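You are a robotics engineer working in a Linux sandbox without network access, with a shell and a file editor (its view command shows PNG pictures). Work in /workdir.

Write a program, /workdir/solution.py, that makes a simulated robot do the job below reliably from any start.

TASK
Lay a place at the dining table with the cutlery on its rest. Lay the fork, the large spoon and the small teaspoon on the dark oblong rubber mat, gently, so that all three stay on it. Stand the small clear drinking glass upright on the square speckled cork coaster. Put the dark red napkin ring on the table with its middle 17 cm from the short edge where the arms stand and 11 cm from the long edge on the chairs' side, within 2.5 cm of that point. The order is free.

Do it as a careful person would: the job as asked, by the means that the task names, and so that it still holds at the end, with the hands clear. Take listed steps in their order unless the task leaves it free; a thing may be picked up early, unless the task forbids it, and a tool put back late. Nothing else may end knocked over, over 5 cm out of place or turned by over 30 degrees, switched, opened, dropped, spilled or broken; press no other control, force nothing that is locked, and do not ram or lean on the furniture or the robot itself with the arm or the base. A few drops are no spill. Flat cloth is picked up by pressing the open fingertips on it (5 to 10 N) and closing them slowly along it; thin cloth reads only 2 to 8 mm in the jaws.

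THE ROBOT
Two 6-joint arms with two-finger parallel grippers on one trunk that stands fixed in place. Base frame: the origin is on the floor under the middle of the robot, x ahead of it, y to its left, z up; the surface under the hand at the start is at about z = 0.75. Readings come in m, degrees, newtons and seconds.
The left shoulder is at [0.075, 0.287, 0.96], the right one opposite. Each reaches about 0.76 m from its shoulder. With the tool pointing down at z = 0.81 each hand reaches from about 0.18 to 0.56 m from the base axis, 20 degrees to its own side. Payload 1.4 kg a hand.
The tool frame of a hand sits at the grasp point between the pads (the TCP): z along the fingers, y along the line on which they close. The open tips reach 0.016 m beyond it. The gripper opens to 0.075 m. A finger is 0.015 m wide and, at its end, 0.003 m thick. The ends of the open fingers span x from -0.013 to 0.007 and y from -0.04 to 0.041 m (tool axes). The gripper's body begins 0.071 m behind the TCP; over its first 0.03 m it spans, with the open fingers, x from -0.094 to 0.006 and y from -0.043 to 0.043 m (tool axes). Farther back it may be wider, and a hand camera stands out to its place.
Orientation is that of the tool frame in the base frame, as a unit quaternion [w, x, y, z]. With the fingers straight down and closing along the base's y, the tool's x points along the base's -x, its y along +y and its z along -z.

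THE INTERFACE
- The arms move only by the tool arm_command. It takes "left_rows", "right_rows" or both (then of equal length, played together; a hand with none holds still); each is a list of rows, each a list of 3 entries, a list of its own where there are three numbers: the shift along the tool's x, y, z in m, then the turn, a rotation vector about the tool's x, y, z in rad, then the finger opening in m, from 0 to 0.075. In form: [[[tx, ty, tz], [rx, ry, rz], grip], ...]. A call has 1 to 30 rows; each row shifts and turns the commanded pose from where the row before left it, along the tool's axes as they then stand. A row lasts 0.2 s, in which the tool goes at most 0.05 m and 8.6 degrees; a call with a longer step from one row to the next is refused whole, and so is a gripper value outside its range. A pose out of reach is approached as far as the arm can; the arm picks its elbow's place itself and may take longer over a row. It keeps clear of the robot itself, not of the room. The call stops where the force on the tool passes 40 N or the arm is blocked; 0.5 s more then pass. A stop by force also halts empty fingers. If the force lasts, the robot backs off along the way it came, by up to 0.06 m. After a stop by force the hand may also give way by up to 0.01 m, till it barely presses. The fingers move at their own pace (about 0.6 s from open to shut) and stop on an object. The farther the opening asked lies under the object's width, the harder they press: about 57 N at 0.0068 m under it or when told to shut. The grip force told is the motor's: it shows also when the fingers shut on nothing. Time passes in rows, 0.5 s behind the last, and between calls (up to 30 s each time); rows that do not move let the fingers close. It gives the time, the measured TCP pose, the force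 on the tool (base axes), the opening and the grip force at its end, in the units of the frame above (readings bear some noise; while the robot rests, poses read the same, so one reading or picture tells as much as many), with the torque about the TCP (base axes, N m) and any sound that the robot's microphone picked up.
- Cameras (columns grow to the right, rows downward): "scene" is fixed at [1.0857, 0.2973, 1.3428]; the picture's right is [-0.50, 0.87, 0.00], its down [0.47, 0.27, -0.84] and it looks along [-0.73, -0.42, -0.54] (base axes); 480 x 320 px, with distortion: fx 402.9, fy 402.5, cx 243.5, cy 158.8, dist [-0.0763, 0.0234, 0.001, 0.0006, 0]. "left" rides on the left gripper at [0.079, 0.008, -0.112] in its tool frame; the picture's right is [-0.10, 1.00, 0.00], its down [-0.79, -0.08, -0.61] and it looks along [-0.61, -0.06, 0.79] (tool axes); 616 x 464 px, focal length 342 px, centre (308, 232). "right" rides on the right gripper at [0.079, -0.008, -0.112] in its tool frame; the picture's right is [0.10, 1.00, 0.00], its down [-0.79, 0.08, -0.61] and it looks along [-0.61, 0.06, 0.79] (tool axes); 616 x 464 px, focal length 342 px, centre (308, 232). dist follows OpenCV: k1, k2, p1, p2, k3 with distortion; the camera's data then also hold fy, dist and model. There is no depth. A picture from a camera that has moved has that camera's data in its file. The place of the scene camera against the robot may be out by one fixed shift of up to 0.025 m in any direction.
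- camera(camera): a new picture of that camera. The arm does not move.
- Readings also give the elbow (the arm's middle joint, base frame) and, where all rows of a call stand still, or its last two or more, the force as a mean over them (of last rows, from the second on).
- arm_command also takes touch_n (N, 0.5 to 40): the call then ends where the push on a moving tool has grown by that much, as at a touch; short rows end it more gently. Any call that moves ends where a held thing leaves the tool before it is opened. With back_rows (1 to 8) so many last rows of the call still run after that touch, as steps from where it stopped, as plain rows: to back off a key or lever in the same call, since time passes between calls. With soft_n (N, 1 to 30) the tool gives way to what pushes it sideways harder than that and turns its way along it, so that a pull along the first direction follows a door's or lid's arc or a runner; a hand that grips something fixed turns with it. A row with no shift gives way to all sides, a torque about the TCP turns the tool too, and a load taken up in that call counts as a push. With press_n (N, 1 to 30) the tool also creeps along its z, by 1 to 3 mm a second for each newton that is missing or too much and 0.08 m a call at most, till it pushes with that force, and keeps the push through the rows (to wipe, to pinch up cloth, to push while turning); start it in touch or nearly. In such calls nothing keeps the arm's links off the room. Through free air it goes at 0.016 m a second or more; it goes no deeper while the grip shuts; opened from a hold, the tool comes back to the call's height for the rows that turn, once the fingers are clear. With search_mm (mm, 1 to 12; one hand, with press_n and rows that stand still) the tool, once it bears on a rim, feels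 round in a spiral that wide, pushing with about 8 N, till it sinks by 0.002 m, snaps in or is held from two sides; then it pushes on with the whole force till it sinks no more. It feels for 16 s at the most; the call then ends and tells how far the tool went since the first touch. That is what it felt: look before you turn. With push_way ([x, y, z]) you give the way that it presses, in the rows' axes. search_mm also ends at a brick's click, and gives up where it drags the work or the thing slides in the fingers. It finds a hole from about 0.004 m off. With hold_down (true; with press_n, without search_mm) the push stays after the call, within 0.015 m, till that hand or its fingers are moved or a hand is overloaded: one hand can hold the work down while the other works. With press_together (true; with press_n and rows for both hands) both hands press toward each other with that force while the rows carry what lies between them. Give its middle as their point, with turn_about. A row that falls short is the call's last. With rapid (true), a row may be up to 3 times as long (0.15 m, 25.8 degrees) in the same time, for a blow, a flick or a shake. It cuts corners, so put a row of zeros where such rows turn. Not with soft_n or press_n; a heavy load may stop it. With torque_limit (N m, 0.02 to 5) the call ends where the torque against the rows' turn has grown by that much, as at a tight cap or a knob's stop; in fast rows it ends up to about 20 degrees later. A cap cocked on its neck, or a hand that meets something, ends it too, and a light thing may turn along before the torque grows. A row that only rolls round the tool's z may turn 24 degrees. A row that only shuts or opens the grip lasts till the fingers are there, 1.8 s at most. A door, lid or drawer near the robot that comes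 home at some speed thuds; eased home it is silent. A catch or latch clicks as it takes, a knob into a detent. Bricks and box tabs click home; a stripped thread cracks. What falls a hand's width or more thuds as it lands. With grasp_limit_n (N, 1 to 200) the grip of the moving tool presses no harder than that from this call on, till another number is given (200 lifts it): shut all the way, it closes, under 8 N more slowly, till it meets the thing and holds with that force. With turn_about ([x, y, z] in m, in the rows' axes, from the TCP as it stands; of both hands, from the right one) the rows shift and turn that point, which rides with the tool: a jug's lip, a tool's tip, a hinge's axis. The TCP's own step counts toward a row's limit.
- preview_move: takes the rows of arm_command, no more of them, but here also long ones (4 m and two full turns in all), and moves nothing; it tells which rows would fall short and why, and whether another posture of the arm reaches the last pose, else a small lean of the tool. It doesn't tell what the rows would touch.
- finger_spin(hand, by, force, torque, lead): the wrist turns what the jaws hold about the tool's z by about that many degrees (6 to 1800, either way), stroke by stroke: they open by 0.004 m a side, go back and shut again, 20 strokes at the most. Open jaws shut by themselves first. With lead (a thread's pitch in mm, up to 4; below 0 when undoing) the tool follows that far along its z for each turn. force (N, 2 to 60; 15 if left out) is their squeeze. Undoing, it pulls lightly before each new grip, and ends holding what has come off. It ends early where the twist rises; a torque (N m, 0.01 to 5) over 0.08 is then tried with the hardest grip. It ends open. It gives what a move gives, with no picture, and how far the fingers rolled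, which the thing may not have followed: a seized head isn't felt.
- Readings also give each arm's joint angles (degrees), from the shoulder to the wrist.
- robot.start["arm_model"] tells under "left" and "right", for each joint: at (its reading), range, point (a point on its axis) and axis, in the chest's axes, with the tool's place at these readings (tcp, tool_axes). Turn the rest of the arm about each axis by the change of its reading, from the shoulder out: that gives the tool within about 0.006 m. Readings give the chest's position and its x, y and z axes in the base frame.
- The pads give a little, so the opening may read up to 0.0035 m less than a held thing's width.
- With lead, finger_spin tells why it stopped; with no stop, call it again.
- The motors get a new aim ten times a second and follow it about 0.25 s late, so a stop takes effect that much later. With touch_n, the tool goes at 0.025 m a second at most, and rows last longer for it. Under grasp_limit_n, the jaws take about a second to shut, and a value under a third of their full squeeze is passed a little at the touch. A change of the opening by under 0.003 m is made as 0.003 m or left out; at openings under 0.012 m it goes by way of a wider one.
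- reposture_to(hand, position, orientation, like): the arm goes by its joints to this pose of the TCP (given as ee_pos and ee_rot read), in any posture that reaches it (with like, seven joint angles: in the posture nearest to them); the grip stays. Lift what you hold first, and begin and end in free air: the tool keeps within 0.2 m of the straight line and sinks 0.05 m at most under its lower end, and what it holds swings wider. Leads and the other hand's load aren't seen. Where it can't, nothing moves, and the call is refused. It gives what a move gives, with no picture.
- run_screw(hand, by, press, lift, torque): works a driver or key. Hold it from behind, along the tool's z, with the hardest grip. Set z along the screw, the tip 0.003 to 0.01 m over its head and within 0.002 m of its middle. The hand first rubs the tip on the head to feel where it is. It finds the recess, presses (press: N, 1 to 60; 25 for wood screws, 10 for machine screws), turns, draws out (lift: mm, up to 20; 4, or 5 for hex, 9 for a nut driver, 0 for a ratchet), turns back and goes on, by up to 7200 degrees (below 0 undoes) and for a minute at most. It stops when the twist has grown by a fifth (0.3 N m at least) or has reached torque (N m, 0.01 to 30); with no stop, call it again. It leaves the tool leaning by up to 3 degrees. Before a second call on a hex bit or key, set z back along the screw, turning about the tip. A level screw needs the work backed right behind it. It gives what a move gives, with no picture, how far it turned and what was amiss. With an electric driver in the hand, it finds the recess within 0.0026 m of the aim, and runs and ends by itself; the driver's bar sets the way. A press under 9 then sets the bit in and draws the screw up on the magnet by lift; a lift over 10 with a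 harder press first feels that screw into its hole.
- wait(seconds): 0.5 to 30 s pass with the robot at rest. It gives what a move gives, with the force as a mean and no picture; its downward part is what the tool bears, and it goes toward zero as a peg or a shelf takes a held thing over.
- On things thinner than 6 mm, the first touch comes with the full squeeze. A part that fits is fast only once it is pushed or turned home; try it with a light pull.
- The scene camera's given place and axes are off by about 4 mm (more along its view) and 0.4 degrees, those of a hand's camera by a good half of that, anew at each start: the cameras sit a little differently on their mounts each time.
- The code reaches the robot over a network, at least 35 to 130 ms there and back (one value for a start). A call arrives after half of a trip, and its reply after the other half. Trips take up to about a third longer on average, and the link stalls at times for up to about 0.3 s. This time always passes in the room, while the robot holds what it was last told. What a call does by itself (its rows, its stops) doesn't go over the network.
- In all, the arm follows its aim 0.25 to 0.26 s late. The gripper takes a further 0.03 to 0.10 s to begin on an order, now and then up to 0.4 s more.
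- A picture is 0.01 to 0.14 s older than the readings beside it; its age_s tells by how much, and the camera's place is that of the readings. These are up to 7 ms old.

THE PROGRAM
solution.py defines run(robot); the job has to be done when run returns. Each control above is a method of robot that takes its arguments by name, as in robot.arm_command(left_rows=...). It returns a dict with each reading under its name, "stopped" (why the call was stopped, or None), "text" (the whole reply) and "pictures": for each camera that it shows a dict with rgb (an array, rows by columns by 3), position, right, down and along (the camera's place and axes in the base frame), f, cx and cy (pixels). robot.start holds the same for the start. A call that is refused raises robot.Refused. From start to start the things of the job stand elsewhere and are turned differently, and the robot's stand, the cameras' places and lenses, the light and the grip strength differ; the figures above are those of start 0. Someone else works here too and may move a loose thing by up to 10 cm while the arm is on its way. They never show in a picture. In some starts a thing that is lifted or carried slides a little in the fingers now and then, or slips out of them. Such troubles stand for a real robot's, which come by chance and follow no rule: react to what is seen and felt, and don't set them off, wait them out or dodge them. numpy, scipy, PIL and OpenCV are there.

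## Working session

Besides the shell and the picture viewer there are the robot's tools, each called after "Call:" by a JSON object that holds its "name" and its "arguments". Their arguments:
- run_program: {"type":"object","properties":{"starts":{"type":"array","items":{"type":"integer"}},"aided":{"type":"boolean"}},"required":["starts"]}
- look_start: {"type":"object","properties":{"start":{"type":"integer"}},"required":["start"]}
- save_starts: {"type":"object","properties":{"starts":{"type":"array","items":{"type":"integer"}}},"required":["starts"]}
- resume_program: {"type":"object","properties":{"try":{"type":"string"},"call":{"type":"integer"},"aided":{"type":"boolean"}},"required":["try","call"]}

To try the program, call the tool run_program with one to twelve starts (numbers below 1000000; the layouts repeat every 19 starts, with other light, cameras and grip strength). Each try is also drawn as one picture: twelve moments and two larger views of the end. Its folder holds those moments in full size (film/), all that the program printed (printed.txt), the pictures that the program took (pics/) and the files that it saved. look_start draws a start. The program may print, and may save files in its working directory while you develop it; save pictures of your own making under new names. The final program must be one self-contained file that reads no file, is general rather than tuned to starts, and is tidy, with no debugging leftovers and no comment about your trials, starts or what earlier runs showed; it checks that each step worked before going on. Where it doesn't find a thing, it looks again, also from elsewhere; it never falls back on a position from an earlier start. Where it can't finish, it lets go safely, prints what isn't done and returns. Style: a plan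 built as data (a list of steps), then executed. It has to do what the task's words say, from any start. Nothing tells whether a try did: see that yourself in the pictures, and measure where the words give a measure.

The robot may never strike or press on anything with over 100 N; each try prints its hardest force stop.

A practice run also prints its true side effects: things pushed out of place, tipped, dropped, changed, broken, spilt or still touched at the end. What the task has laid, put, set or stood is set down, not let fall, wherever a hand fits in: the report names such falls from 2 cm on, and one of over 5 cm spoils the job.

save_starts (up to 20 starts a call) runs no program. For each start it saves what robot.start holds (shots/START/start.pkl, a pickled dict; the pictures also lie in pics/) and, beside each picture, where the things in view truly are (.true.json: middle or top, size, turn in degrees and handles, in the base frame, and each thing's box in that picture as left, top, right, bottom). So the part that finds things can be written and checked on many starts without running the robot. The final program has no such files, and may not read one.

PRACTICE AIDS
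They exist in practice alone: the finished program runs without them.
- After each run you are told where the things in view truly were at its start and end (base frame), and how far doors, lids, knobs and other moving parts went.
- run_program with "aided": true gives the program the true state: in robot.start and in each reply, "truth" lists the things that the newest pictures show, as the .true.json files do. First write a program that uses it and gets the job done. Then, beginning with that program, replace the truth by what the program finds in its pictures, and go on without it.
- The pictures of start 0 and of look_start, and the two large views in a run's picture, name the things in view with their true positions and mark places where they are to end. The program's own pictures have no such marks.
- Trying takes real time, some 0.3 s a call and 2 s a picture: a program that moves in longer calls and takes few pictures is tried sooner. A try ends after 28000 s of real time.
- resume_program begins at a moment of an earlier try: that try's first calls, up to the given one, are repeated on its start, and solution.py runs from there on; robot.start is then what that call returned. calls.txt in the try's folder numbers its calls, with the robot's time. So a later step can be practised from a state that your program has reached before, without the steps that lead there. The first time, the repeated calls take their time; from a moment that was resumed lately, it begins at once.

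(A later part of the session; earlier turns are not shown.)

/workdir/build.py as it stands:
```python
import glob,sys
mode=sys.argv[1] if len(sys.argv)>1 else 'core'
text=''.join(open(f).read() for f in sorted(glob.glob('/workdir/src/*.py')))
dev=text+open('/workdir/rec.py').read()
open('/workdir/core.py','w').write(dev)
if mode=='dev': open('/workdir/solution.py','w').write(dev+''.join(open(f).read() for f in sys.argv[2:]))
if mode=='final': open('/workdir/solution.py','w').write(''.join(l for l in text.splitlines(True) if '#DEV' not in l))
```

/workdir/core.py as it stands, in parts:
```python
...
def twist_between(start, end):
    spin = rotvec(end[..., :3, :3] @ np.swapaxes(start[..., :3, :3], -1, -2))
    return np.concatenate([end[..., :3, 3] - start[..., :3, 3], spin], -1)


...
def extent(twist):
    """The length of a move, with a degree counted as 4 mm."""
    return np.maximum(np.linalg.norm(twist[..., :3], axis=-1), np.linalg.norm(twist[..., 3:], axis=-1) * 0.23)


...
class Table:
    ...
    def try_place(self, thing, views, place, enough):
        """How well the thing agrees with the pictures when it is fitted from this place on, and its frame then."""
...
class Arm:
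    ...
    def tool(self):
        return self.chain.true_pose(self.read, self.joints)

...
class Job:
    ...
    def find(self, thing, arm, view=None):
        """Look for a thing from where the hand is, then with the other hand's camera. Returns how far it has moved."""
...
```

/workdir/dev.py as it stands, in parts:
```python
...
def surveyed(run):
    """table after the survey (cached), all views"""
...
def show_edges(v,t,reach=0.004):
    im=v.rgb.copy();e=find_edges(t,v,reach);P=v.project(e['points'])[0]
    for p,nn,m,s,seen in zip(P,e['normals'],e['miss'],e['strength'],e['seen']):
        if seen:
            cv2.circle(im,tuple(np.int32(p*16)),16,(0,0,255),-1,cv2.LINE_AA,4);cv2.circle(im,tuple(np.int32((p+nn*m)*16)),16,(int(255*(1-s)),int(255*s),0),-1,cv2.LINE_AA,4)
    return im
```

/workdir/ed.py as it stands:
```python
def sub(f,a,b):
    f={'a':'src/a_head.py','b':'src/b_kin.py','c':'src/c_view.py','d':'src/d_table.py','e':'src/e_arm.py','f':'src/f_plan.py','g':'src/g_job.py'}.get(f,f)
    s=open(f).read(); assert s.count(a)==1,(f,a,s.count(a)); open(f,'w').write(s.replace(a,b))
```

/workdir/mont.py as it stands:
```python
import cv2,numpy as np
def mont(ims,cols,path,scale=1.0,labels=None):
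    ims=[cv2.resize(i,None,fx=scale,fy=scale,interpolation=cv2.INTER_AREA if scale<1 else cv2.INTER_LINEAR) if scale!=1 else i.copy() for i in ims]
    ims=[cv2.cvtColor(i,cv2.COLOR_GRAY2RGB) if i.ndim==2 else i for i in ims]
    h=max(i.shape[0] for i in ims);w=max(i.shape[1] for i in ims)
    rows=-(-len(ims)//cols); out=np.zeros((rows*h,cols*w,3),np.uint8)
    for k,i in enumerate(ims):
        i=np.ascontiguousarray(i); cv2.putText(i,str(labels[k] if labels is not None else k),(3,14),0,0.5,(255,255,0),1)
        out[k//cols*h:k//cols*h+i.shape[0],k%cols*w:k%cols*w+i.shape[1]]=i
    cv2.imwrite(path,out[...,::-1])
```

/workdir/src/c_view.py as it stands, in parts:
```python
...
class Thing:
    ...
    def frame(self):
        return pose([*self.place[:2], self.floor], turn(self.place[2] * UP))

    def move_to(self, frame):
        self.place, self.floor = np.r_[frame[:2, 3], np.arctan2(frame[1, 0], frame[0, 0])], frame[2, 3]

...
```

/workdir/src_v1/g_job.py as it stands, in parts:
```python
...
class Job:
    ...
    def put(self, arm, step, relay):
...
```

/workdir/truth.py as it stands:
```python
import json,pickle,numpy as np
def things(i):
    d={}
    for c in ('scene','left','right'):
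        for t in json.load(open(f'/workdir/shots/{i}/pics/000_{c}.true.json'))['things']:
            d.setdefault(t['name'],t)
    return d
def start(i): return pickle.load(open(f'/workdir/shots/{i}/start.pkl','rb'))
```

Call:
{"name": "run_program", "arguments": {"starts": [38,39,41,42,43,44]}}

```text
start 38: the program ran to its end; ended at 335 s after 268 calls; force stops 0; side effects: none; picture: runs/018_start38/film.png
truly, at the start (base frame, m): table fork middle [0.4, -0.12, 0.752], turned -180.0 degrees; drip mat middle [0.42, -0.02, 0.756], turned 90.0 degrees; table spoon middle [0.4, -0.18, 0.753], turned 180.0 degrees; teaspoon middle [0.45, 0.08, 0.752], turned 180.0 degrees; napkin ring middle [0.412, 0.16, 0.765], turned 121.0 degrees; left table setting top [0.57, -0.13, 0.75], turned 90.0 degrees; juice glass middle [0.673, 0.066, 0.793], turned -29.0 degrees; coaster middle [0.305, 0.144, 0.753], turned 134.0 degrees; vitamin tablet middle [0.3, 0.28, 0.757], turned 0.0 degrees; vitamin tablet middle [0.32, 0.28, 0.757], turned 0.0 degrees; vitamin dish middle [0.32, 0.28, 0.757], turned 0.0 degrees; vitamin tablet middle [0.34, 0.28, 0.757], turned 0.0 degrees; mon lid middle [0.39, 0.376, 0.772], turned to -0.0 degrees (shut 0.0, open 110.0); tue lid middle [0.42, 0.376, 0.772], turned to -0.0 degrees (shut 0.0, open 110.0); wed lid middle [0.45, 0.376, 0.772], turned to -0.0 degrees (shut 0.0, open 110.0); thu lid middle [0.48, 0.376, 0.772], turned to -0.0 degrees (shut 0.0, open 110.0)
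truly, at the end (base frame, m): table fork middle [0.43, -0.017, 0.764], turned 180.0 degrees; drip mat middle [0.42, -0.02, 0.756], turned 90.0 degrees; table spoon middle [0.404, -0.051, 0.765], turned 180.0 degrees; teaspoon middle [0.456, 0.011, 0.764], turned 179.0 degrees; napkin ring middle [0.414, -0.195, 0.765], turned 122.0 degrees; left table setting top [0.57, -0.13, 0.75], turned 90.0 degrees; juice glass middle [0.302, 0.151, 0.799], turned -80.0 degrees; coaster middle [0.305, 0.144, 0.753], turned 134.0 degrees; vitamin tablet middle [0.3, 0.28, 0.757], turned 0.0 degrees; vitamin tablet middle [0.32, 0.28, 0.757], turned 0.0 degrees; vitamin dish middle [0.32, 0.28, 0.757], turned 0.0 degrees; vitamin tablet middle [0.34, 0.28, 0.757], turned 0.0 degrees; mon lid middle [0.39, 0.376, 0.772], turned to -0.0 degrees (shut 0.0, open 110.0); tue lid middle [0.42, 0.376, 0.772], turned to -0.0 degrees (shut 0.0, open 110.0); wed lid middle [0.45, 0.376, 0.772], turned to -0.0 degrees (shut 0.0, open 110.0); thu lid middle [0.48, 0.376, 0.772], turned to -0.0 degrees (shut 0.0, open 110.0)
truly, parts that move: mon lid turns from 0 (shut) to 110 (open) degrees: -0 at the start, -0 to -0 on the way, -0 at the end; tue lid turns from 0 (shut) to 110 (open) degrees: -0 at the start, -0 to -0 on the way, -0 at the end; wed lid turns from 0 (shut) to 110 (open) degrees: -0 at the start, -0 to -0 on the way, -0 at the end; thu lid turns from 0 (shut) to 110 (open) degrees: -0 at the start, -0 to -0 on the way, -0 at the end; fri lid turns from 0 (shut) to 110 (open) degrees: -0 at the start, -0 to -0 on the way, -0 at the end; sat lid turns from 0 (shut) to 110 (open) degrees: -0 at the start, -0 to -0 on the way, -0 at the end; sun lid turns from 0 (shut) to 110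 (open) degrees: -0 at the start, -0 to -0 on the way, -0 at the end
Trying again: the spoon has been moved.
Trying again: the spoon has been moved.

start 39: the program ran to its end; ended at 354 s after 315 calls; force stops 0; side effects: none; picture: runs/018_start39/film.png
truly, at the start (base frame, m): table fork middle [0.4, -0.17, 0.752], turned -180.0 degrees; drip mat middle [0.42, -0.07, 0.756], turned 90.0 degrees; table spoon middle [0.4, -0.23, 0.753], turned 180.0 degrees; teaspoon middle [0.45, 0.03, 0.752], turned 180.0 degrees; napkin ring middle [0.484, 0.092, 0.765], turned -160.0 degrees; left table setting top [0.57, -0.18, 0.75], turned 90.0 degrees; juice glass middle [0.604, 0.08, 0.793], turned -174.0 degrees; coaster middle [0.388, 0.138, 0.753], turned 3.0 degrees; vitamin tablet middle [0.32, 0.23, 0.757], turned 0.0 degrees; vitamin tablet middle [0.34, 0.23, 0.757], turned 0.0 degrees; vitamin tablet middle [0.3, 0.23, 0.757], turned 0.0 degrees; vitamin dish middle [0.32, 0.23, 0.757], turned 0.0 degrees; mon lid middle [0.39, 0.326, 0.772], turned to -0.0 degrees (shut 0.0, open 110.0); tue lid middle [0.42, 0.326, 0.772], turned to -0.0 degrees (shut 0.0, open 110.0); wed lid middle [0.45, 0.326, 0.772], turned to -0.0 degrees (shut 0.0, open 110.0); salt shaker middle [0.6, 0.2, 0.792], turned 0.0 degrees
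truly, at the end (base frame, m): table fork middle [0.432, -0.067, 0.764], turned -180.0 degrees; drip mat middle [0.42, -0.07, 0.756], turned 90.0 degrees; table spoon middle [0.404, -0.099, 0.765], turned 180.0 degrees; teaspoon middle [0.452, -0.035, 0.764], turned 180.0 degrees; napkin ring middle [0.415, -0.244, 0.765], turned -160.0 degrees; left table setting top [0.57, -0.18, 0.75], turned 90.0 degrees; juice glass middle [0.383, 0.14, 0.799], turned 161.0 degrees; coaster middle [0.388, 0.138, 0.753], turned 3.0 degrees; vitamin tablet middle [0.3, 0.23, 0.757], turned 0.0 degrees; vitamin tablet middle [0.32, 0.23, 0.757], turned 0.0 degrees; vitamin dish middle [0.32, 0.23, 0.757], turned 0.0 degrees; mon lid middle [0.39, 0.326, 0.772], turned to -0.0 degrees (shut 0.0, open 110.0); vitamin tablet middle [0.34, 0.23, 0.757], turned 0.0 degrees; tue lid middle [0.42, 0.326, 0.772], turned to -0.0 degrees (shut 0.0, open 110.0); wed lid middle [0.45, 0.326, 0.772], turned to -0.0 degrees (shut 0.0, open 110.0); thu lid middle [0.48, 0.326, 0.772], turned to -0.0 degrees (shut 0.0, open 110.0)
truly, parts that move: mon lid turns from 0 (shut) to 110 (open) degrees: -0 at the start, -0 to -0 on the way, -0 at the end; tue lid turns from 0 (shut) to 110 (open) degrees: -0 at the start, -0 to -0 on the way, -0 at the end; wed lid turns from 0 (shut) to 110 (open) degrees: -0 at the start, -0 to -0 on the way, -0 at the end; thu lid turns from 0 (shut) to 110 (open) degrees: -0 at the start, -0 to -0 on the way, -0 at the end; fri lid turns from 0 (shut) to 110 (open) degrees: -0 at the start, -0 to -0 on the way, -0 at the end; sat lid turns from 0 (shut) to 110 (open) degrees: -0 at the start, -0 to -0 on the way, -0 at the end; sun lid turns from 0 (shut) to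 110 (open) degrees: -0 at the start, -0 to -0 on the way, -0 at the end
solution.py:1201: RuntimeWarning: invalid value encountered in arccos
  dev("==", step.thing, arm.side, "relay" if relay is not None else "", "yaw %.0f" % np.degrees(arm.chain.yaw(grasp)), "tilt %.0f" % np.degrees(np.arccos(-grasp[2, 2])))  #DEV
Trying again: the glass has been moved.
Trying again: the glass has been moved.
Trying again: the glass has been moved.
Trying again: the glass has been moved.
Trying again: the glass has been moved.

start 41: the program ran to its end; ended at 305 s after 244 calls; force stops 0; side effects: none; picture: runs/018_start41/film.png
truly, at the start (base frame, m): table fork middle [0.4, -0.12, 0.752], turned -180.0 degrees; drip mat middle [0.42, -0.02, 0.756], turned 90.0 degrees; table spoon middle [0.4, -0.18, 0.753], turned 180.0 degrees; teaspoon middle [0.45, 0.08, 0.752], turned 180.0 degrees; napkin ring middle [0.575, 0.178, 0.765], turned 79.0 degrees; left table setting top [0.57, -0.13, 0.75], turned 90.0 degrees; juice glass middle [0.603, 0.053, 0.793], turned -46.0 degrees; coaster middle [0.308, 0.139, 0.753], turned 6.0 degrees; vitamin tablet middle [0.34, 0.28, 0.757], turned 0.0 degrees; vitamin tablet middle [0.32, 0.28, 0.757], turned 0.0 degrees; vitamin dish middle [0.32, 0.28, 0.757], turned 0.0 degrees; mon lid middle [0.39, 0.376, 0.772], turned to -0.0 degrees (shut 0.0, open 110.0); tue lid middle [0.42, 0.376, 0.772], turned to -0.0 degrees (shut 0.0, open 110.0); wed lid middle [0.45, 0.376, 0.772], turned to -0.0 degrees (shut 0.0, open 110.0); salt shaker middle [0.6, 0.25, 0.792], turned 0.0 degrees; thu lid middle [0.48, 0.376, 0.772], turned to -0.0 degrees (shut 0.0, open 110.0)
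truly, at the end (base frame, m): table fork middle [0.43, -0.018, 0.764], turned -180.0 degrees; drip mat middle [0.42, -0.02, 0.756], turned 90.0 degrees; table spoon middle [0.405, -0.051, 0.765], turned -180.0 degrees; teaspoon middle [0.456, 0.011, 0.764], turned 180.0 degrees; napkin ring middle [0.423, -0.196, 0.765], turned 9.0 degrees; left table setting top [0.57, -0.13, 0.75], turned 90.0 degrees; juice glass middle [0.309, 0.141, 0.799], turned -38.0 degrees; coaster middle [0.308, 0.139, 0.753], turned 6.0 degrees; vitamin tablet middle [0.3, 0.28, 0.757], turned 0.0 degrees; vitamin tablet middle [0.32, 0.28, 0.757], turned 0.0 degrees; vitamin dish middle [0.32, 0.28, 0.757], turned 0.0 degrees; vitamin tablet middle [0.34, 0.28, 0.757], turned 0.0 degrees; mon lid middle [0.39, 0.376, 0.772], turned to -0.0 degrees (shut 0.0, open 110.0); tue lid middle [0.42, 0.376, 0.772], turned to -0.0 degrees (shut 0.0, open 110.0); wed lid middle [0.45, 0.376, 0.772], turned to -0.0 degrees (shut 0.0, open 110.0); thu lid middle [0.48, 0.376, 0.772], turned to -0.0 degrees (shut 0.0, open 110.0)
truly, parts that move: mon lid turns from 0 (shut) to 110 (open) degrees: -0 at the start, -0 to -0 on the way, -0 at the end; tue lid turns from 0 (shut) to 110 (open) degrees: -0 at the start, -0 to -0 on the way, -0 at the end; wed lid turns from 0 (shut) to 110 (open) degrees: -0 at the start, -0 to -0 on the way, -0 at the end; thu lid turns from 0 (shut) to 110 (open) degrees: -0 at the start, -0 to -0 on the way, -0 at the end; fri lid turns from 0 (shut) to 110 (open) degrees: -0 at the start, -0 to -0 on the way, -0 at the end; sat lid turns from 0 (shut) to 110 (open) degrees: -0 at the start, -0 to -0 on the way, -0 at the end; sun lid turns from 0 (shut) to 110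 (open) degrees: -0 at the start, -0 to -0 on the way, -0 at the end
Trying again: the glass has been moved.

start 42: the program ran to its end; ended at 289 s after 225 calls; force stops 0; side effects: none; picture: runs/018_start42/film.png
truly, at the start (base frame, m): table fork middle [0.4, -0.12, 0.752], turned -180.0 degrees; drip mat middle [0.42, -0.02, 0.756], turned 90.0 degrees; table spoon middle [0.4, -0.18, 0.753], turned -180.0 degrees; teaspoon middle [0.45, 0.08, 0.752], turned -180.0 degrees; napkin ring middle [0.52, 0.217, 0.765], turned 41.0 degrees; left table setting top [0.57, -0.13, 0.75], turned 90.0 degrees; juice glass middle [0.598, 0.028, 0.793], turned 119.0 degrees; coaster middle [0.352, 0.16, 0.753], turned -96.0 degrees; vitamin tablet middle [0.3, 0.28, 0.757], turned 0.0 degrees; vitamin tablet middle [0.32, 0.28, 0.757], turned 0.0 degrees; vitamin dish middle [0.32, 0.28, 0.757], turned 0.0 degrees; vitamin tablet middle [0.34, 0.28, 0.757], turned 0.0 degrees; mon lid middle [0.39, 0.377, 0.772], turned to -0.0 degrees (shut 0.0, open 110.0); tue lid middle [0.42, 0.377, 0.772], turned to -0.0 degrees (shut 0.0, open 110.0); wed lid middle [0.45, 0.377, 0.772], turned to -0.0 degrees (shut 0.0, open 110.0); salt shaker middle [0.6, 0.25, 0.792], turned 0.0 degrees
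truly, at the end (base frame, m): table fork middle [0.431, -0.018, 0.764], turned -180.0 degrees; drip mat middle [0.42, -0.02, 0.756], turned 90.0 degrees; table spoon middle [0.405, -0.051, 0.765], turned 180.0 degrees; teaspoon middle [0.448, 0.013, 0.764], turned 180.0 degrees; napkin ring middle [0.424, -0.196, 0.765], turned 41.0 degrees; left table setting top [0.57, -0.13, 0.75], turned 90.0 degrees; juice glass middle [0.348, 0.162, 0.799], turned 119.0 degrees; coaster middle [0.352, 0.16, 0.753], turned -96.0 degrees; vitamin tablet middle [0.3, 0.28, 0.757], turned 0.0 degrees; vitamin tablet middle [0.32, 0.28, 0.757], turned 0.0 degrees; vitamin dish middle [0.32, 0.28, 0.757], turned 0.0 degrees; vitamin tablet middle [0.34, 0.28, 0.757], turned 0.0 degrees; mon lid middle [0.39, 0.377, 0.772], turned to -0.0 degrees (shut 0.0, open 110.0); tue lid middle [0.42, 0.377, 0.772], turned to -0.0 degrees (shut 0.0, open 110.0); wed lid middle [0.45, 0.377, 0.772], turned to -0.0 degrees (shut 0.0, open 110.0); thu lid middle [0.48, 0.377, 0.772], turned to -0.0 degrees (shut 0.0, open 110.0)
truly, parts that move: mon lid turns from 0 (shut) to 110 (open) degrees: -0 at the start, -0 to -0 on the way, -0 at the end; tue lid turns from 0 (shut) to 110 (open) degrees: -0 at the start, -0 to -0 on the way, -0 at the end; wed lid turns from 0 (shut) to 110 (open) degrees: -0 at the start, -0 to -0 on the way, -0 at the end; thu lid turns from 0 (shut) to 110 (open) degrees: -0 at the start, -0 to -0 on the way, -0 at the end; fri lid turns from 0 (shut) to 110 (open) degrees: -0 at the start, -0 to -0 on the way, -0 at the end; sat lid turns from 0 (shut) to 110 (open) degrees: -0 at the start, -0 to -0 on the way, -0 at the end; sun lid turns from 0 (shut) to 110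 (open) degrees: -0 at the start, -0 to -0 on the way, -0 at the end

start 43: the program ran to its end; ended at 310 s after 245 calls; force stops 0; side effects: none; picture: runs/018_start43/film.png
truly, at the start (base frame, m): table fork middle [0.4, -0.12, 0.752], turned -180.0 degrees; drip mat middle [0.42, -0.02, 0.756], turned 90.0 degrees; table spoon middle [0.4, -0.18, 0.753], turned -180.0 degrees; teaspoon middle [0.45, 0.08, 0.752], turned -180.0 degrees; napkin ring middle [0.518, 0.181, 0.765], turned 9.0 degrees; left table setting top [0.57, -0.13, 0.75], turned 90.0 degrees; juice glass middle [0.602, 0.115, 0.793], turned -68.0 degrees; coaster middle [0.291, 0.119, 0.753], turned -142.0 degrees; vitamin tablet middle [0.34, 0.28, 0.757], turned 0.0 degrees; vitamin tablet middle [0.32, 0.28, 0.757], turned 0.0 degrees; vitamin dish middle [0.32, 0.28, 0.757], turned 0.0 degrees; mon lid middle [0.39, 0.377, 0.772], turned to -0.0 degrees (shut 0.0, open 110.0); tue lid middle [0.42, 0.377, 0.772], turned to -0.0 degrees (shut 0.0, open 110.0); salt shaker middle [0.6, 0.25, 0.792], turned 0.0 degrees; wed lid middle [0.45, 0.377, 0.772], turned to -0.0 degrees (shut 0.0, open 110.0); thu lid middle [0.48, 0.377, 0.772], turned to -0.0 degrees (shut 0.0, open 110.0)
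truly, at the end (base frame, m): table fork middle [0.435, -0.022, 0.764], turned 180.0 degrees; drip mat middle [0.42, -0.02, 0.756], turned 90.0 degrees; table spoon middle [0.4, -0.054, 0.765], turned 180.0 degrees; teaspoon middle [0.421, 0.012, 0.764], turned 180.0 degrees; napkin ring middle [0.414, -0.196, 0.765], turned 7.0 degrees; left table setting top [0.57, -0.13, 0.75], turned 90.0 degrees; juice glass middle [0.293, 0.114, 0.799], turned -78.0 degrees; coaster middle [0.291, 0.119, 0.753], turned -142.0 degrees; vitamin tablet middle [0.3, 0.28, 0.757], turned 0.0 degrees; vitamin tablet middle [0.32, 0.28, 0.757], turned 0.0 degrees; vitamin dish middle [0.32, 0.28, 0.757], turned 0.0 degrees; vitamin tablet middle [0.34, 0.28, 0.757], turned 0.0 degrees; mon lid middle [0.39, 0.377, 0.772], turned to -0.0 degrees (shut 0.0, open 110.0); tue lid middle [0.42, 0.377, 0.772], turned to -0.0 degrees (shut 0.0, open 110.0); wed lid middle [0.45, 0.377, 0.772], turned to -0.0 degrees (shut 0.0, open 110.0); thu lid middle [0.48, 0.377, 0.772], turned to -0.0 degrees (shut 0.0, open 110.0)
truly, parts that move: mon lid turns from 0 (shut) to 110 (open) degrees: -0 at the start, -0 to -0 on the way, -0 at the end; tue lid turns from 0 (shut) to 110 (open) degrees: -0 at the start, -0 to -0 on the way, -0 at the end; wed lid turns from 0 (shut) to 110 (open) degrees: -0 at the start, -0 to -0 on the way, -0 at the end; thu lid turns from 0 (shut) to 110 (open) degrees: -0 at the start, -0 to -0 on the way, -0 at the end; fri lid turns from 0 (shut) to 110 (open) degrees: -0 at the start, -0 to -0 on the way, -0 at the end; sat lid turns from 0 (shut) to 110 (open) degrees: -0 at the start, -0 to -0 on the way, -0 at the end; sun lid turns from 0 (shut) to 110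 (open) degrees: -0 at the start, -0 to -0 on the way, -0 at the end
Trying again: the ring has been moved.

start 44: the program ran to its end; ended at 322 s after 268 calls; force stops 0; side effects: none; picture: runs/018_start44/film.png
truly, at the start (base frame, m): table fork middle [0.4, -0.07, 0.752], turned -180.0 degrees; drip mat middle [0.42, 0.03, 0.756], turned 90.0 degrees; table spoon middle [0.4, -0.13, 0.753], turned -180.0 degrees; teaspoon middle [0.427, 0.251, 0.752], turned 72.0 degrees; napkin ring middle [0.517, 0.224, 0.765], turned 159.0 degrees; left table setting top [0.57, -0.08, 0.75], turned 90.0 degrees; juice glass middle [0.633, 0.198, 0.793], turned -24.0 degrees; coaster middle [0.311, 0.215, 0.753], turned 105.0 degrees; vitamin tablet middle [0.3, 0.33, 0.757], turned 0.0 degrees; vitamin tablet middle [0.32, 0.33, 0.757], turned 0.0 degrees; vitamin dish middle [0.32, 0.33, 0.757], turned 0.0 degrees; vitamin tablet middle [0.34, 0.33, 0.757], turned 0.0 degrees; mon lid middle [0.39, 0.427, 0.772], turned to -0.0 degrees (shut 0.0, open 110.0); tue lid middle [0.42, 0.427, 0.772], turned to -0.0 degrees (shut 0.0, open 110.0); wed lid middle [0.45, 0.427, 0.772], turned to -0.0 degrees (shut 0.0, open 110.0); salt shaker middle [0.6, 0.3, 0.792], turned 0.0 degrees
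truly, at the end (base frame, m): table fork middle [0.432, 0.034, 0.764], turned -180.0 degrees; drip mat middle [0.42, 0.03, 0.756], turned 90.0 degrees; table spoon middle [0.41, 0.001, 0.765], turned -180.0 degrees; teaspoon middle [0.417, 0.067, 0.764], turned -1.0 degrees; napkin ring middle [0.426, -0.146, 0.765], turned 159.0 degrees; left table setting top [0.57, -0.08, 0.75], turned 90.0 degrees; juice glass middle [0.309, 0.216, 0.799], turned 16.0 degrees; coaster middle [0.311, 0.215, 0.753], turned 105.0 degrees; vitamin tablet middle [0.3, 0.33, 0.757], turned 0.0 degrees; vitamin tablet middle [0.32, 0.33, 0.757], turned 0.0 degrees; vitamin dish middle [0.32, 0.33, 0.757], turned 0.0 degrees; vitamin tablet middle [0.34, 0.33, 0.757], turned 0.0 degrees; mon lid middle [0.39, 0.427, 0.772], turned to -0.0 degrees (shut 0.0, open 110.0); tue lid middle [0.42, 0.427, 0.772], turned to -0.0 degrees (shut 0.0, open 110.0); wed lid middle [0.45, 0.427, 0.772], turned to -0.0 degrees (shut 0.0, open 110.0); thu lid middle [0.48, 0.427, 0.772], turned to -0.0 degrees (shut 0.0, open 110.0)
truly, parts that move: mon lid turns from 0 (shut) to 110 (open) degrees: -0 at the start, -0 to -0 on the way, -0 at the end; tue lid turns from 0 (shut) to 110 (open) degrees: -0 at the start, -0 to -0 on the way, -0 at the end; wed lid turns from 0 (shut) to 110 (open) degrees: -0 at the start, -0 to -0 on the way, -0 at the end; thu lid turns from 0 (shut) to 110 (open) degrees: -0 at the start, -0 to -0 on the way, -0 at the end; fri lid turns from 0 (shut) to 110 (open) degrees: -0 at the start, -0 to -0 on the way, -0 at the end; sat lid turns from 0 (shut) to 110 (open) degrees: -0 at the start, -0 to -0 on the way, -0 at the end; sun lid turns from 0 (shut) to 110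 (open) degrees: -0 at the start, -0 to -0 on the way, -0 at the end
Trying again: the fork has been moved.
```

```bash
cd /workdir; cat runs/018_start39/dev.txt | grep -v "locate .* 13 " | sed -n '/choose glass/,$p' | cut -c1-200; echo; grep -v "locate .* 13 " runs/018_start38/dev.txt | head -50 | cut -c1-200
```

```text
choose glass ['0.8', '1.7']
== glass left  yaw -20 tilt 35
travel right 40 top 0.980
travel left 82 top 0.982
  locate glass 1 ['0.32', '0.97', '0.00'] [ 82.7 -20.5]
!! 154 the glass has been moved
  locate glass 1 ['1.13'] [0.4 0.1]
choose glass ['3.4', 'inf']
== glass left  yaw -20 tilt 56
travel left 20 top 0.887
  locate glass 1 ['1.01'] [-2.4  3.7]
near d[0.0, -1.1, -0.6] r[-0.1, -0.1, -0.0] F[5, -2, 0] w74.9
  locate glass 1 ['0.65'] [-7.2  1.2]
near d[1.1, 0.6, -0.8] r[0.0, 0.2, 0.1] F[-10, 4, 2] w74.9
  locate glass 1 ['0.83', '0.00'] [11.  -2.7]
!! 170 the glass has been moved
  locate glass 1 ['0.79', '0.00', '0.00'] [ 1.4 -1.7]
choose glass ['5.5', 'inf']
== glass left  yaw -0 tilt 56
travel left 27 top 0.880
  locate glass 1 ['0.86'] [-10.7   0.4]
near d[1.2, -0.5, 0.1] r[-0.1, -0.4, 0.2] F[6, -3, 0] w74.9
  locate glass 1 ['0.80', '0.00'] [-1.8  0.2]
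near d[0.2, 0.8, -1.2] r[0.1, 0.0, -0.1] F[-12, 6, 1] w74.9
  locate glass 1 ['0.86', '0.00'] [11.3  1.8]
!! 188 the glass has been moved
  locate glass 1 ['0.90', '0.00'] [ 0.9 -3.1]
choose glass ['7.5', 'inf', '12.5', 'inf']
== glass left  yaw -20 tilt 56
travel left 28 top 0.880
  locate glass 1 ['0.90'] [-1.6  3.4]
near d[-0.2, -0.9, -1.4] r[0.1, -0.2, -0.1] F[-12, 5, 0] w74.9
  locate glass 1 ['0.65', '0.00', '0.00'] [-10.2   1.9]
near d[0.7, -0.0, 0.8] r[-0.3, -0.1, -0.1] F[-8, 3, 1] w74.9
  locate glass 1 ['0.80', '0.00'] [10.2 -4.1]
!! 206 the glass has been moved
  locate glass 1 ['0.88', '0.00', '0.00'] [ 0.8 -1.2]
choose glass ['9.3', 'inf', '14.4', 'inf']
== glass left  yaw 0 tilt 56
travel left 27 top 0.880
  locate glass 1 ['0.79'] [-6.1  0.2]
near d[0.3, 0.7, -0.4] r[0.2, -0.0, 0.1] F[-2, 1, 1] w74.9
  locate glass 1 ['0.85'] [-3.   3.3]
near d[0.4, -0.4, 1.1] r[0.1, -0.0, 0.2] F[-4, 1, -2] w74.9
  locate glass 1 ['0.80', '0.00'] [10.6 -1.3]
!! 223 the glass has been moved
  locate glass 1 ['0.89', '0.00'] [-1.  -2.7]
choose glass ['8.8', 'inf', '13.7', 'inf']
== glass left  yaw -40 tilt 56
travel left 43 top 0.880
  locate glass 1 ['0.83'] [-4.8  6.4]
near d[3.5, -1.5, 5.1] r[-0.6, -0.7, 0.0] F[4, -2, 0] w74.9
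  locate glass 1 ['0.79', '0.00'] [-0.3 -0.7]
near d[0.5, 0.8, -0.9] r[-0.0, 0.1, 0.2] F[-10, 3, 0] w74.9
  locate glass 1 ['0.86', '0.00'] [ 4.6 -4.4]
down d[-0.7, -0.0, -0.7] r[0.1, -0.1, -0.0] F[7, -1, -3] w74.9
shut d[-0.9, -0.7, 2.0] r[0.2, -0.1, -0.3] F[9, -3, 0] w56.0
lifted d[-0.6, -0.5, 26.6] r[0.3, 0.3, -0.1] F[9, -1, -5] w56.0
travel left 66 top 0.840
  locate coaster 1 ['1.02'] [-1.8 -0.5]
near d[-0.2, -0.1, 1.2] r[0.1, -0.1, 0.2] F[0, 0, 2] w56.0
down d[-2.8, 1.8, -1.9] r[0.1, 0.3, 0.1] F[-3, 1, 3] w56.0
  locate coaster 1 ['0.66', '0.00', '0.00'] [-0.2  0.8]
  locate glass 1 ['0.97'] [-1.9  2.6]
travel left 15 top 0.990
survey [7, 6] {'table': [223, -365], 'mat': [405, -82], 'coaster': [380, 127], 'pill box': [476, 315], 'fork': [417, -80], 'spoon': [388, -111], 'teaspoon': [438, -48], 'ring': [395, -256], 'glass': [
travel right 15 top 0.992

travel right 40 top 0.980
survey [7, 6] {'table': [239, -306], 'mat': [418, -23], 'coaster': [307, 144], 'pill box': [487, 375], 'fork': [396, -122], 'spoon': [395, -182], 'teaspoon': [451, 77], 'ring': [414, 157], 'glass': [6
choose spoon ['6.0', '0.0']
== spoon right  yaw -1 tilt 0
travel right 49 top 0.980
  locate spoon 1 ['1.14'] [-2.2  1.1]
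near d[0.2, -1.0, 0.4] r[-0.0, 0.0, 0.1] F[-6, -2, 2] w33.5
  locate spoon 1 ['0.40', '0.81', '0.00'] [-43.6  -4.2]
!! 62 the spoon has been moved
  locate spoon 1 ['0.96'] [0.  0.6]
choose spoon ['13.7', '0.3']
== spoon right  yaw -1 tilt 0
travel right 14 top 0.849
  locate spoon 1 ['1.14'] [-13.9   0.8]
!! 69 the spoon has been moved
  locate spoon 1 ['1.14'] [ 0.1 -0. ]
choose spoon ['24.4', '0.7']
== spoon right  yaw -1 tilt 16
travel right 16 top 0.847
  locate spoon 1 ['1.13'] [-0.8 -0.6]
near d[0.7, 0.4, 0.7] r[-0.0, -0.1, -0.1] F[2, 1, -2] w33.5
  locate spoon 1 ['1.14'] [-1.4 -0.5]
down d[-2.1, -1.0, -0.7] r[-0.2, 0.0, -0.0] F[-2, -2, 7] w33.5
shut d[-1.8, -1.5, -0.9] r[-0.2, 0.3, -0.0] F[-3, -1, 7] w11.3
lifted d[-3.3, -2.1, 25.1] r[-0.4, 0.6, 0.1] F[-1, 0, -3] w11.3
travel right 34 top 0.801
  locate mat 1 ['1.13'] [-2.7  0.5]
near d[-1.3, -0.9, 0.1] r[-0.0, 0.1, -0.4] F[0, -1, 1] w11.3
down d[-2.6, -1.9, 0.6] r[-0.1, 0.4, -0.0] F[-1, -1, 3] w11.3
  locate mat 1 ['1.15'] [3.1 0.2]
  locate spoon 1 ['1.09'] [-1.1 -0.9]
choose fork ['1.2', '0.1']
== fork right  yaw -1 tilt 8
travel right 17 top 0.852
  locate fork 1 ['1.14'] [-0.5 -0.7]
near d[-0.5, -0.9, 0.6] r[-0.0, -0.3, -0.1] F[0, 1, 3] w34.3
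  locate fork 1 ['1.15'] [-2.2  0.3]
down d[-1.4, 0.3, -0.6] r[0.2, -0.2, -0.1] F[0, -1, 4] w34.3
shut d[-1.0, -0.9, -1.0] r[-0.1, -0.2, 0.0] F[-1, 0, 4] w11.3
lifted d[-1.3, -2.2, 24.0] r[-0.3, 0.0, -0.0] F[0, 1, -2] w11.3
travel right 27 top 0.800
  locate mat 1 ['1.12'] [-5.5  0.8]
near d[-1.0, -0.9, -0.2] r[-0.1, 0.2, -0.2] F[-2, -1, 2] w11.3
down d[-1.0, -1.4, 0.9] r[-0.1, 0.1, -0.1] F[-2, -1, 2] w11.3
  locate mat 1 ['1.14'] [5.4 0.1]
  locate fork 1 ['1.08'] [-3.6  0.4]
choose teaspoon ['0.4', '1.0']
== teaspoon left  yaw -1 tilt 8
travel right 73 top 0.980
travel left 62 top 0.979
```

```bash
cd /workdir && cat > t31.py <<'E'
from dev import *
run=sys.argv[1];tb,views,n=surveyed(run);t=tb.things[sys.argv[2]];t.place=np.array([float(sys.argv[3]),float(sys.argv[4]),0]);a,b=int(sys.argv[5]),int(sys.argv[6])
ims=[];lab=[]
for v in views:
    if a<=v.call<=b:
        sc,fr=tb.try_place(t,[v],t.place,0.3);t2=replace(t);t2.move_to(fr)
        ims.append(show_edges(v,t2));lab.append('c%d %.2f %s eye z %.0f'%(v.call,sc,np.round(fr[:2,3]*1000),(v.eye[2]-.75)*1000))
mont(ims,3,'v/a.png',0.9,lab)
E
python3 t31.py 018_start39 glass 0.675 0.05 154 188
```

```text
(no output)
```

View /workdir/v/a.png

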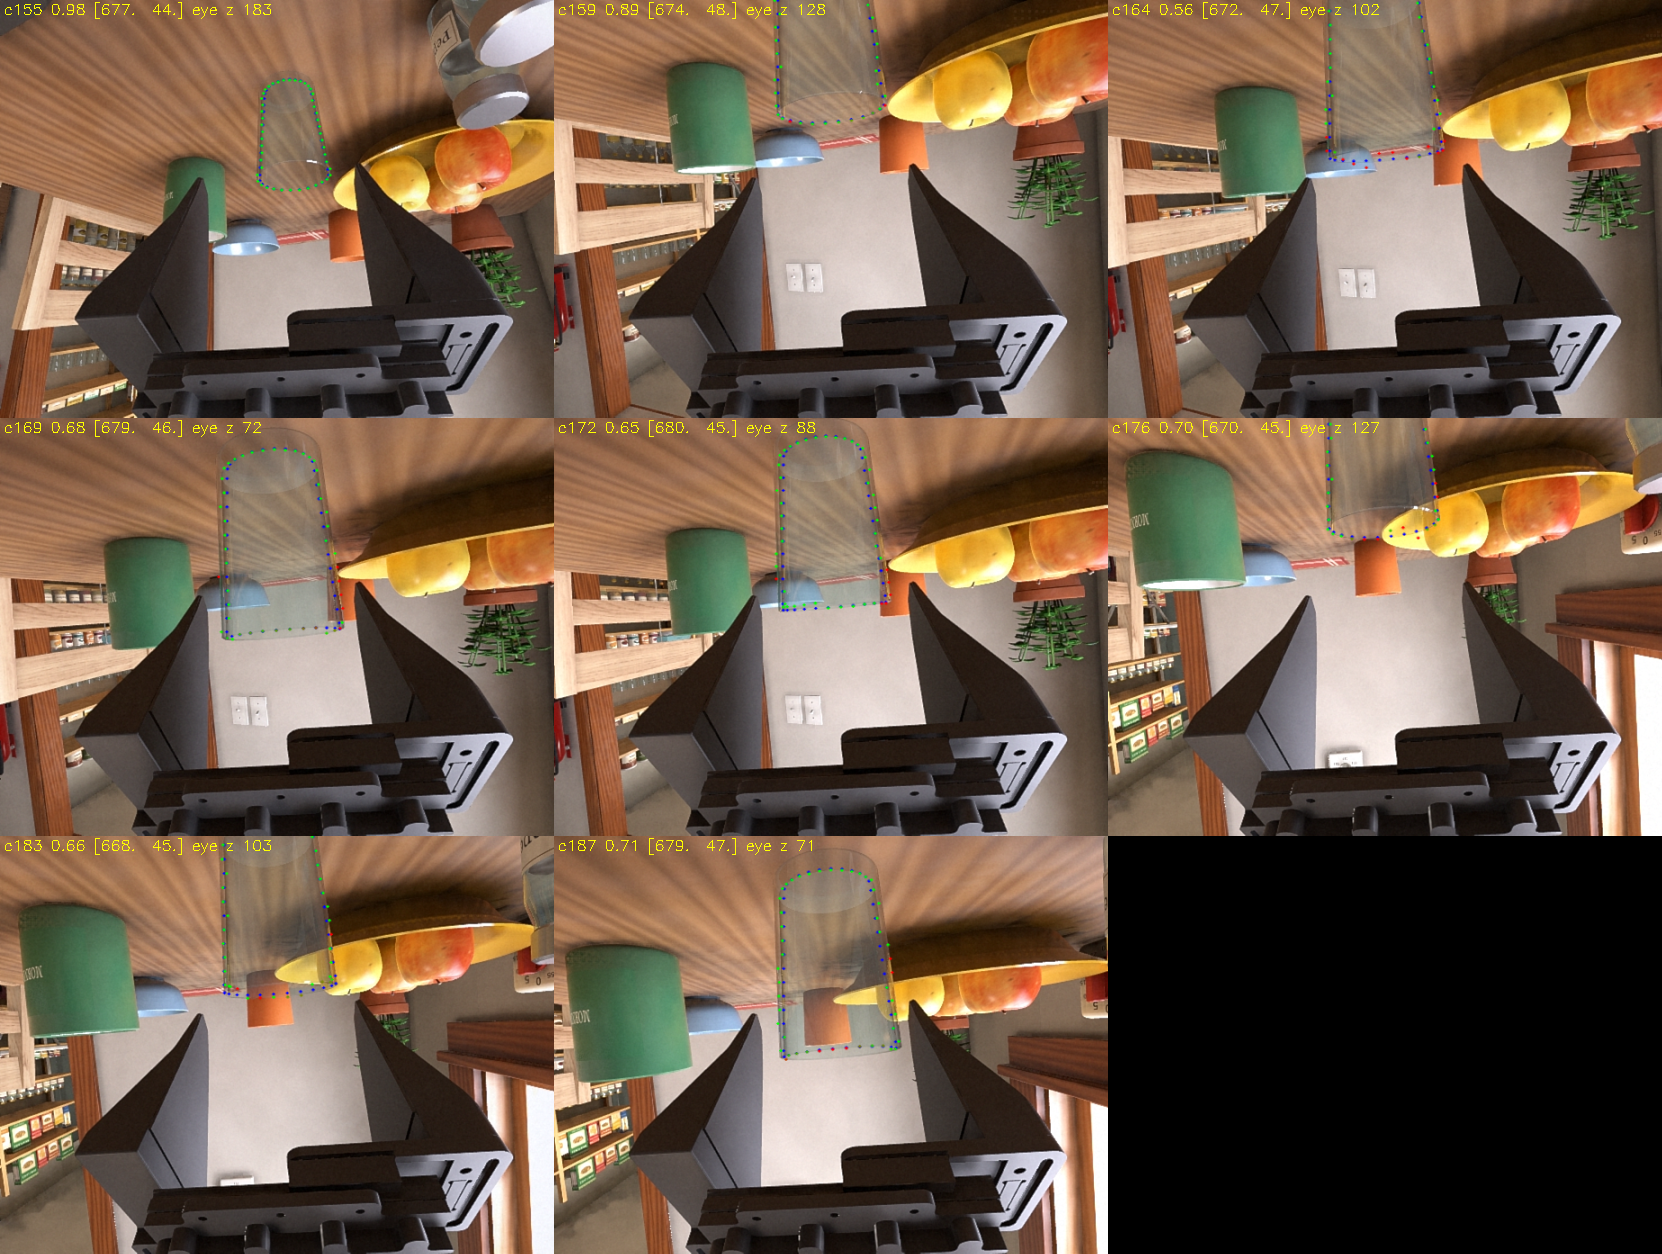

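```bash
cd /workdir && python3 - <<'E'
from ed import sub
sub('g','''        """Look for a thing from where the hand is, then with the other hand's camera. Returns how far it has moved."""''','''        """Look for a thing from where the hand is, then with the other hand's camera. Returns whether it stayed put."""''')
sub('g','''        return extent(twist_between(before, thing.frame()))
''','''        change = twist_between(before, thing.frame())
        return extent(change) < 0.02 and abs(change[:3] @ arm.tool[:3, 1]) < 0.01
''')
sub('g','if self.find(thing, arm) > 0.012:','if not self.find(thing, arm):')
sub('g','if self.find(thing, arm) > 0.008:','if not self.find(thing, arm):')
sub('g','self.find(base, arm) < 0.01:','self.find(base, arm):')
sub('g','np.arccos(-grasp[2, 2])','np.arcsin(-grasp[2, 0])')
sub('f','costs += 4 * (extent','costs += 2 * (extent')
E
python3 build.py dev
```

```text
(no output)
```

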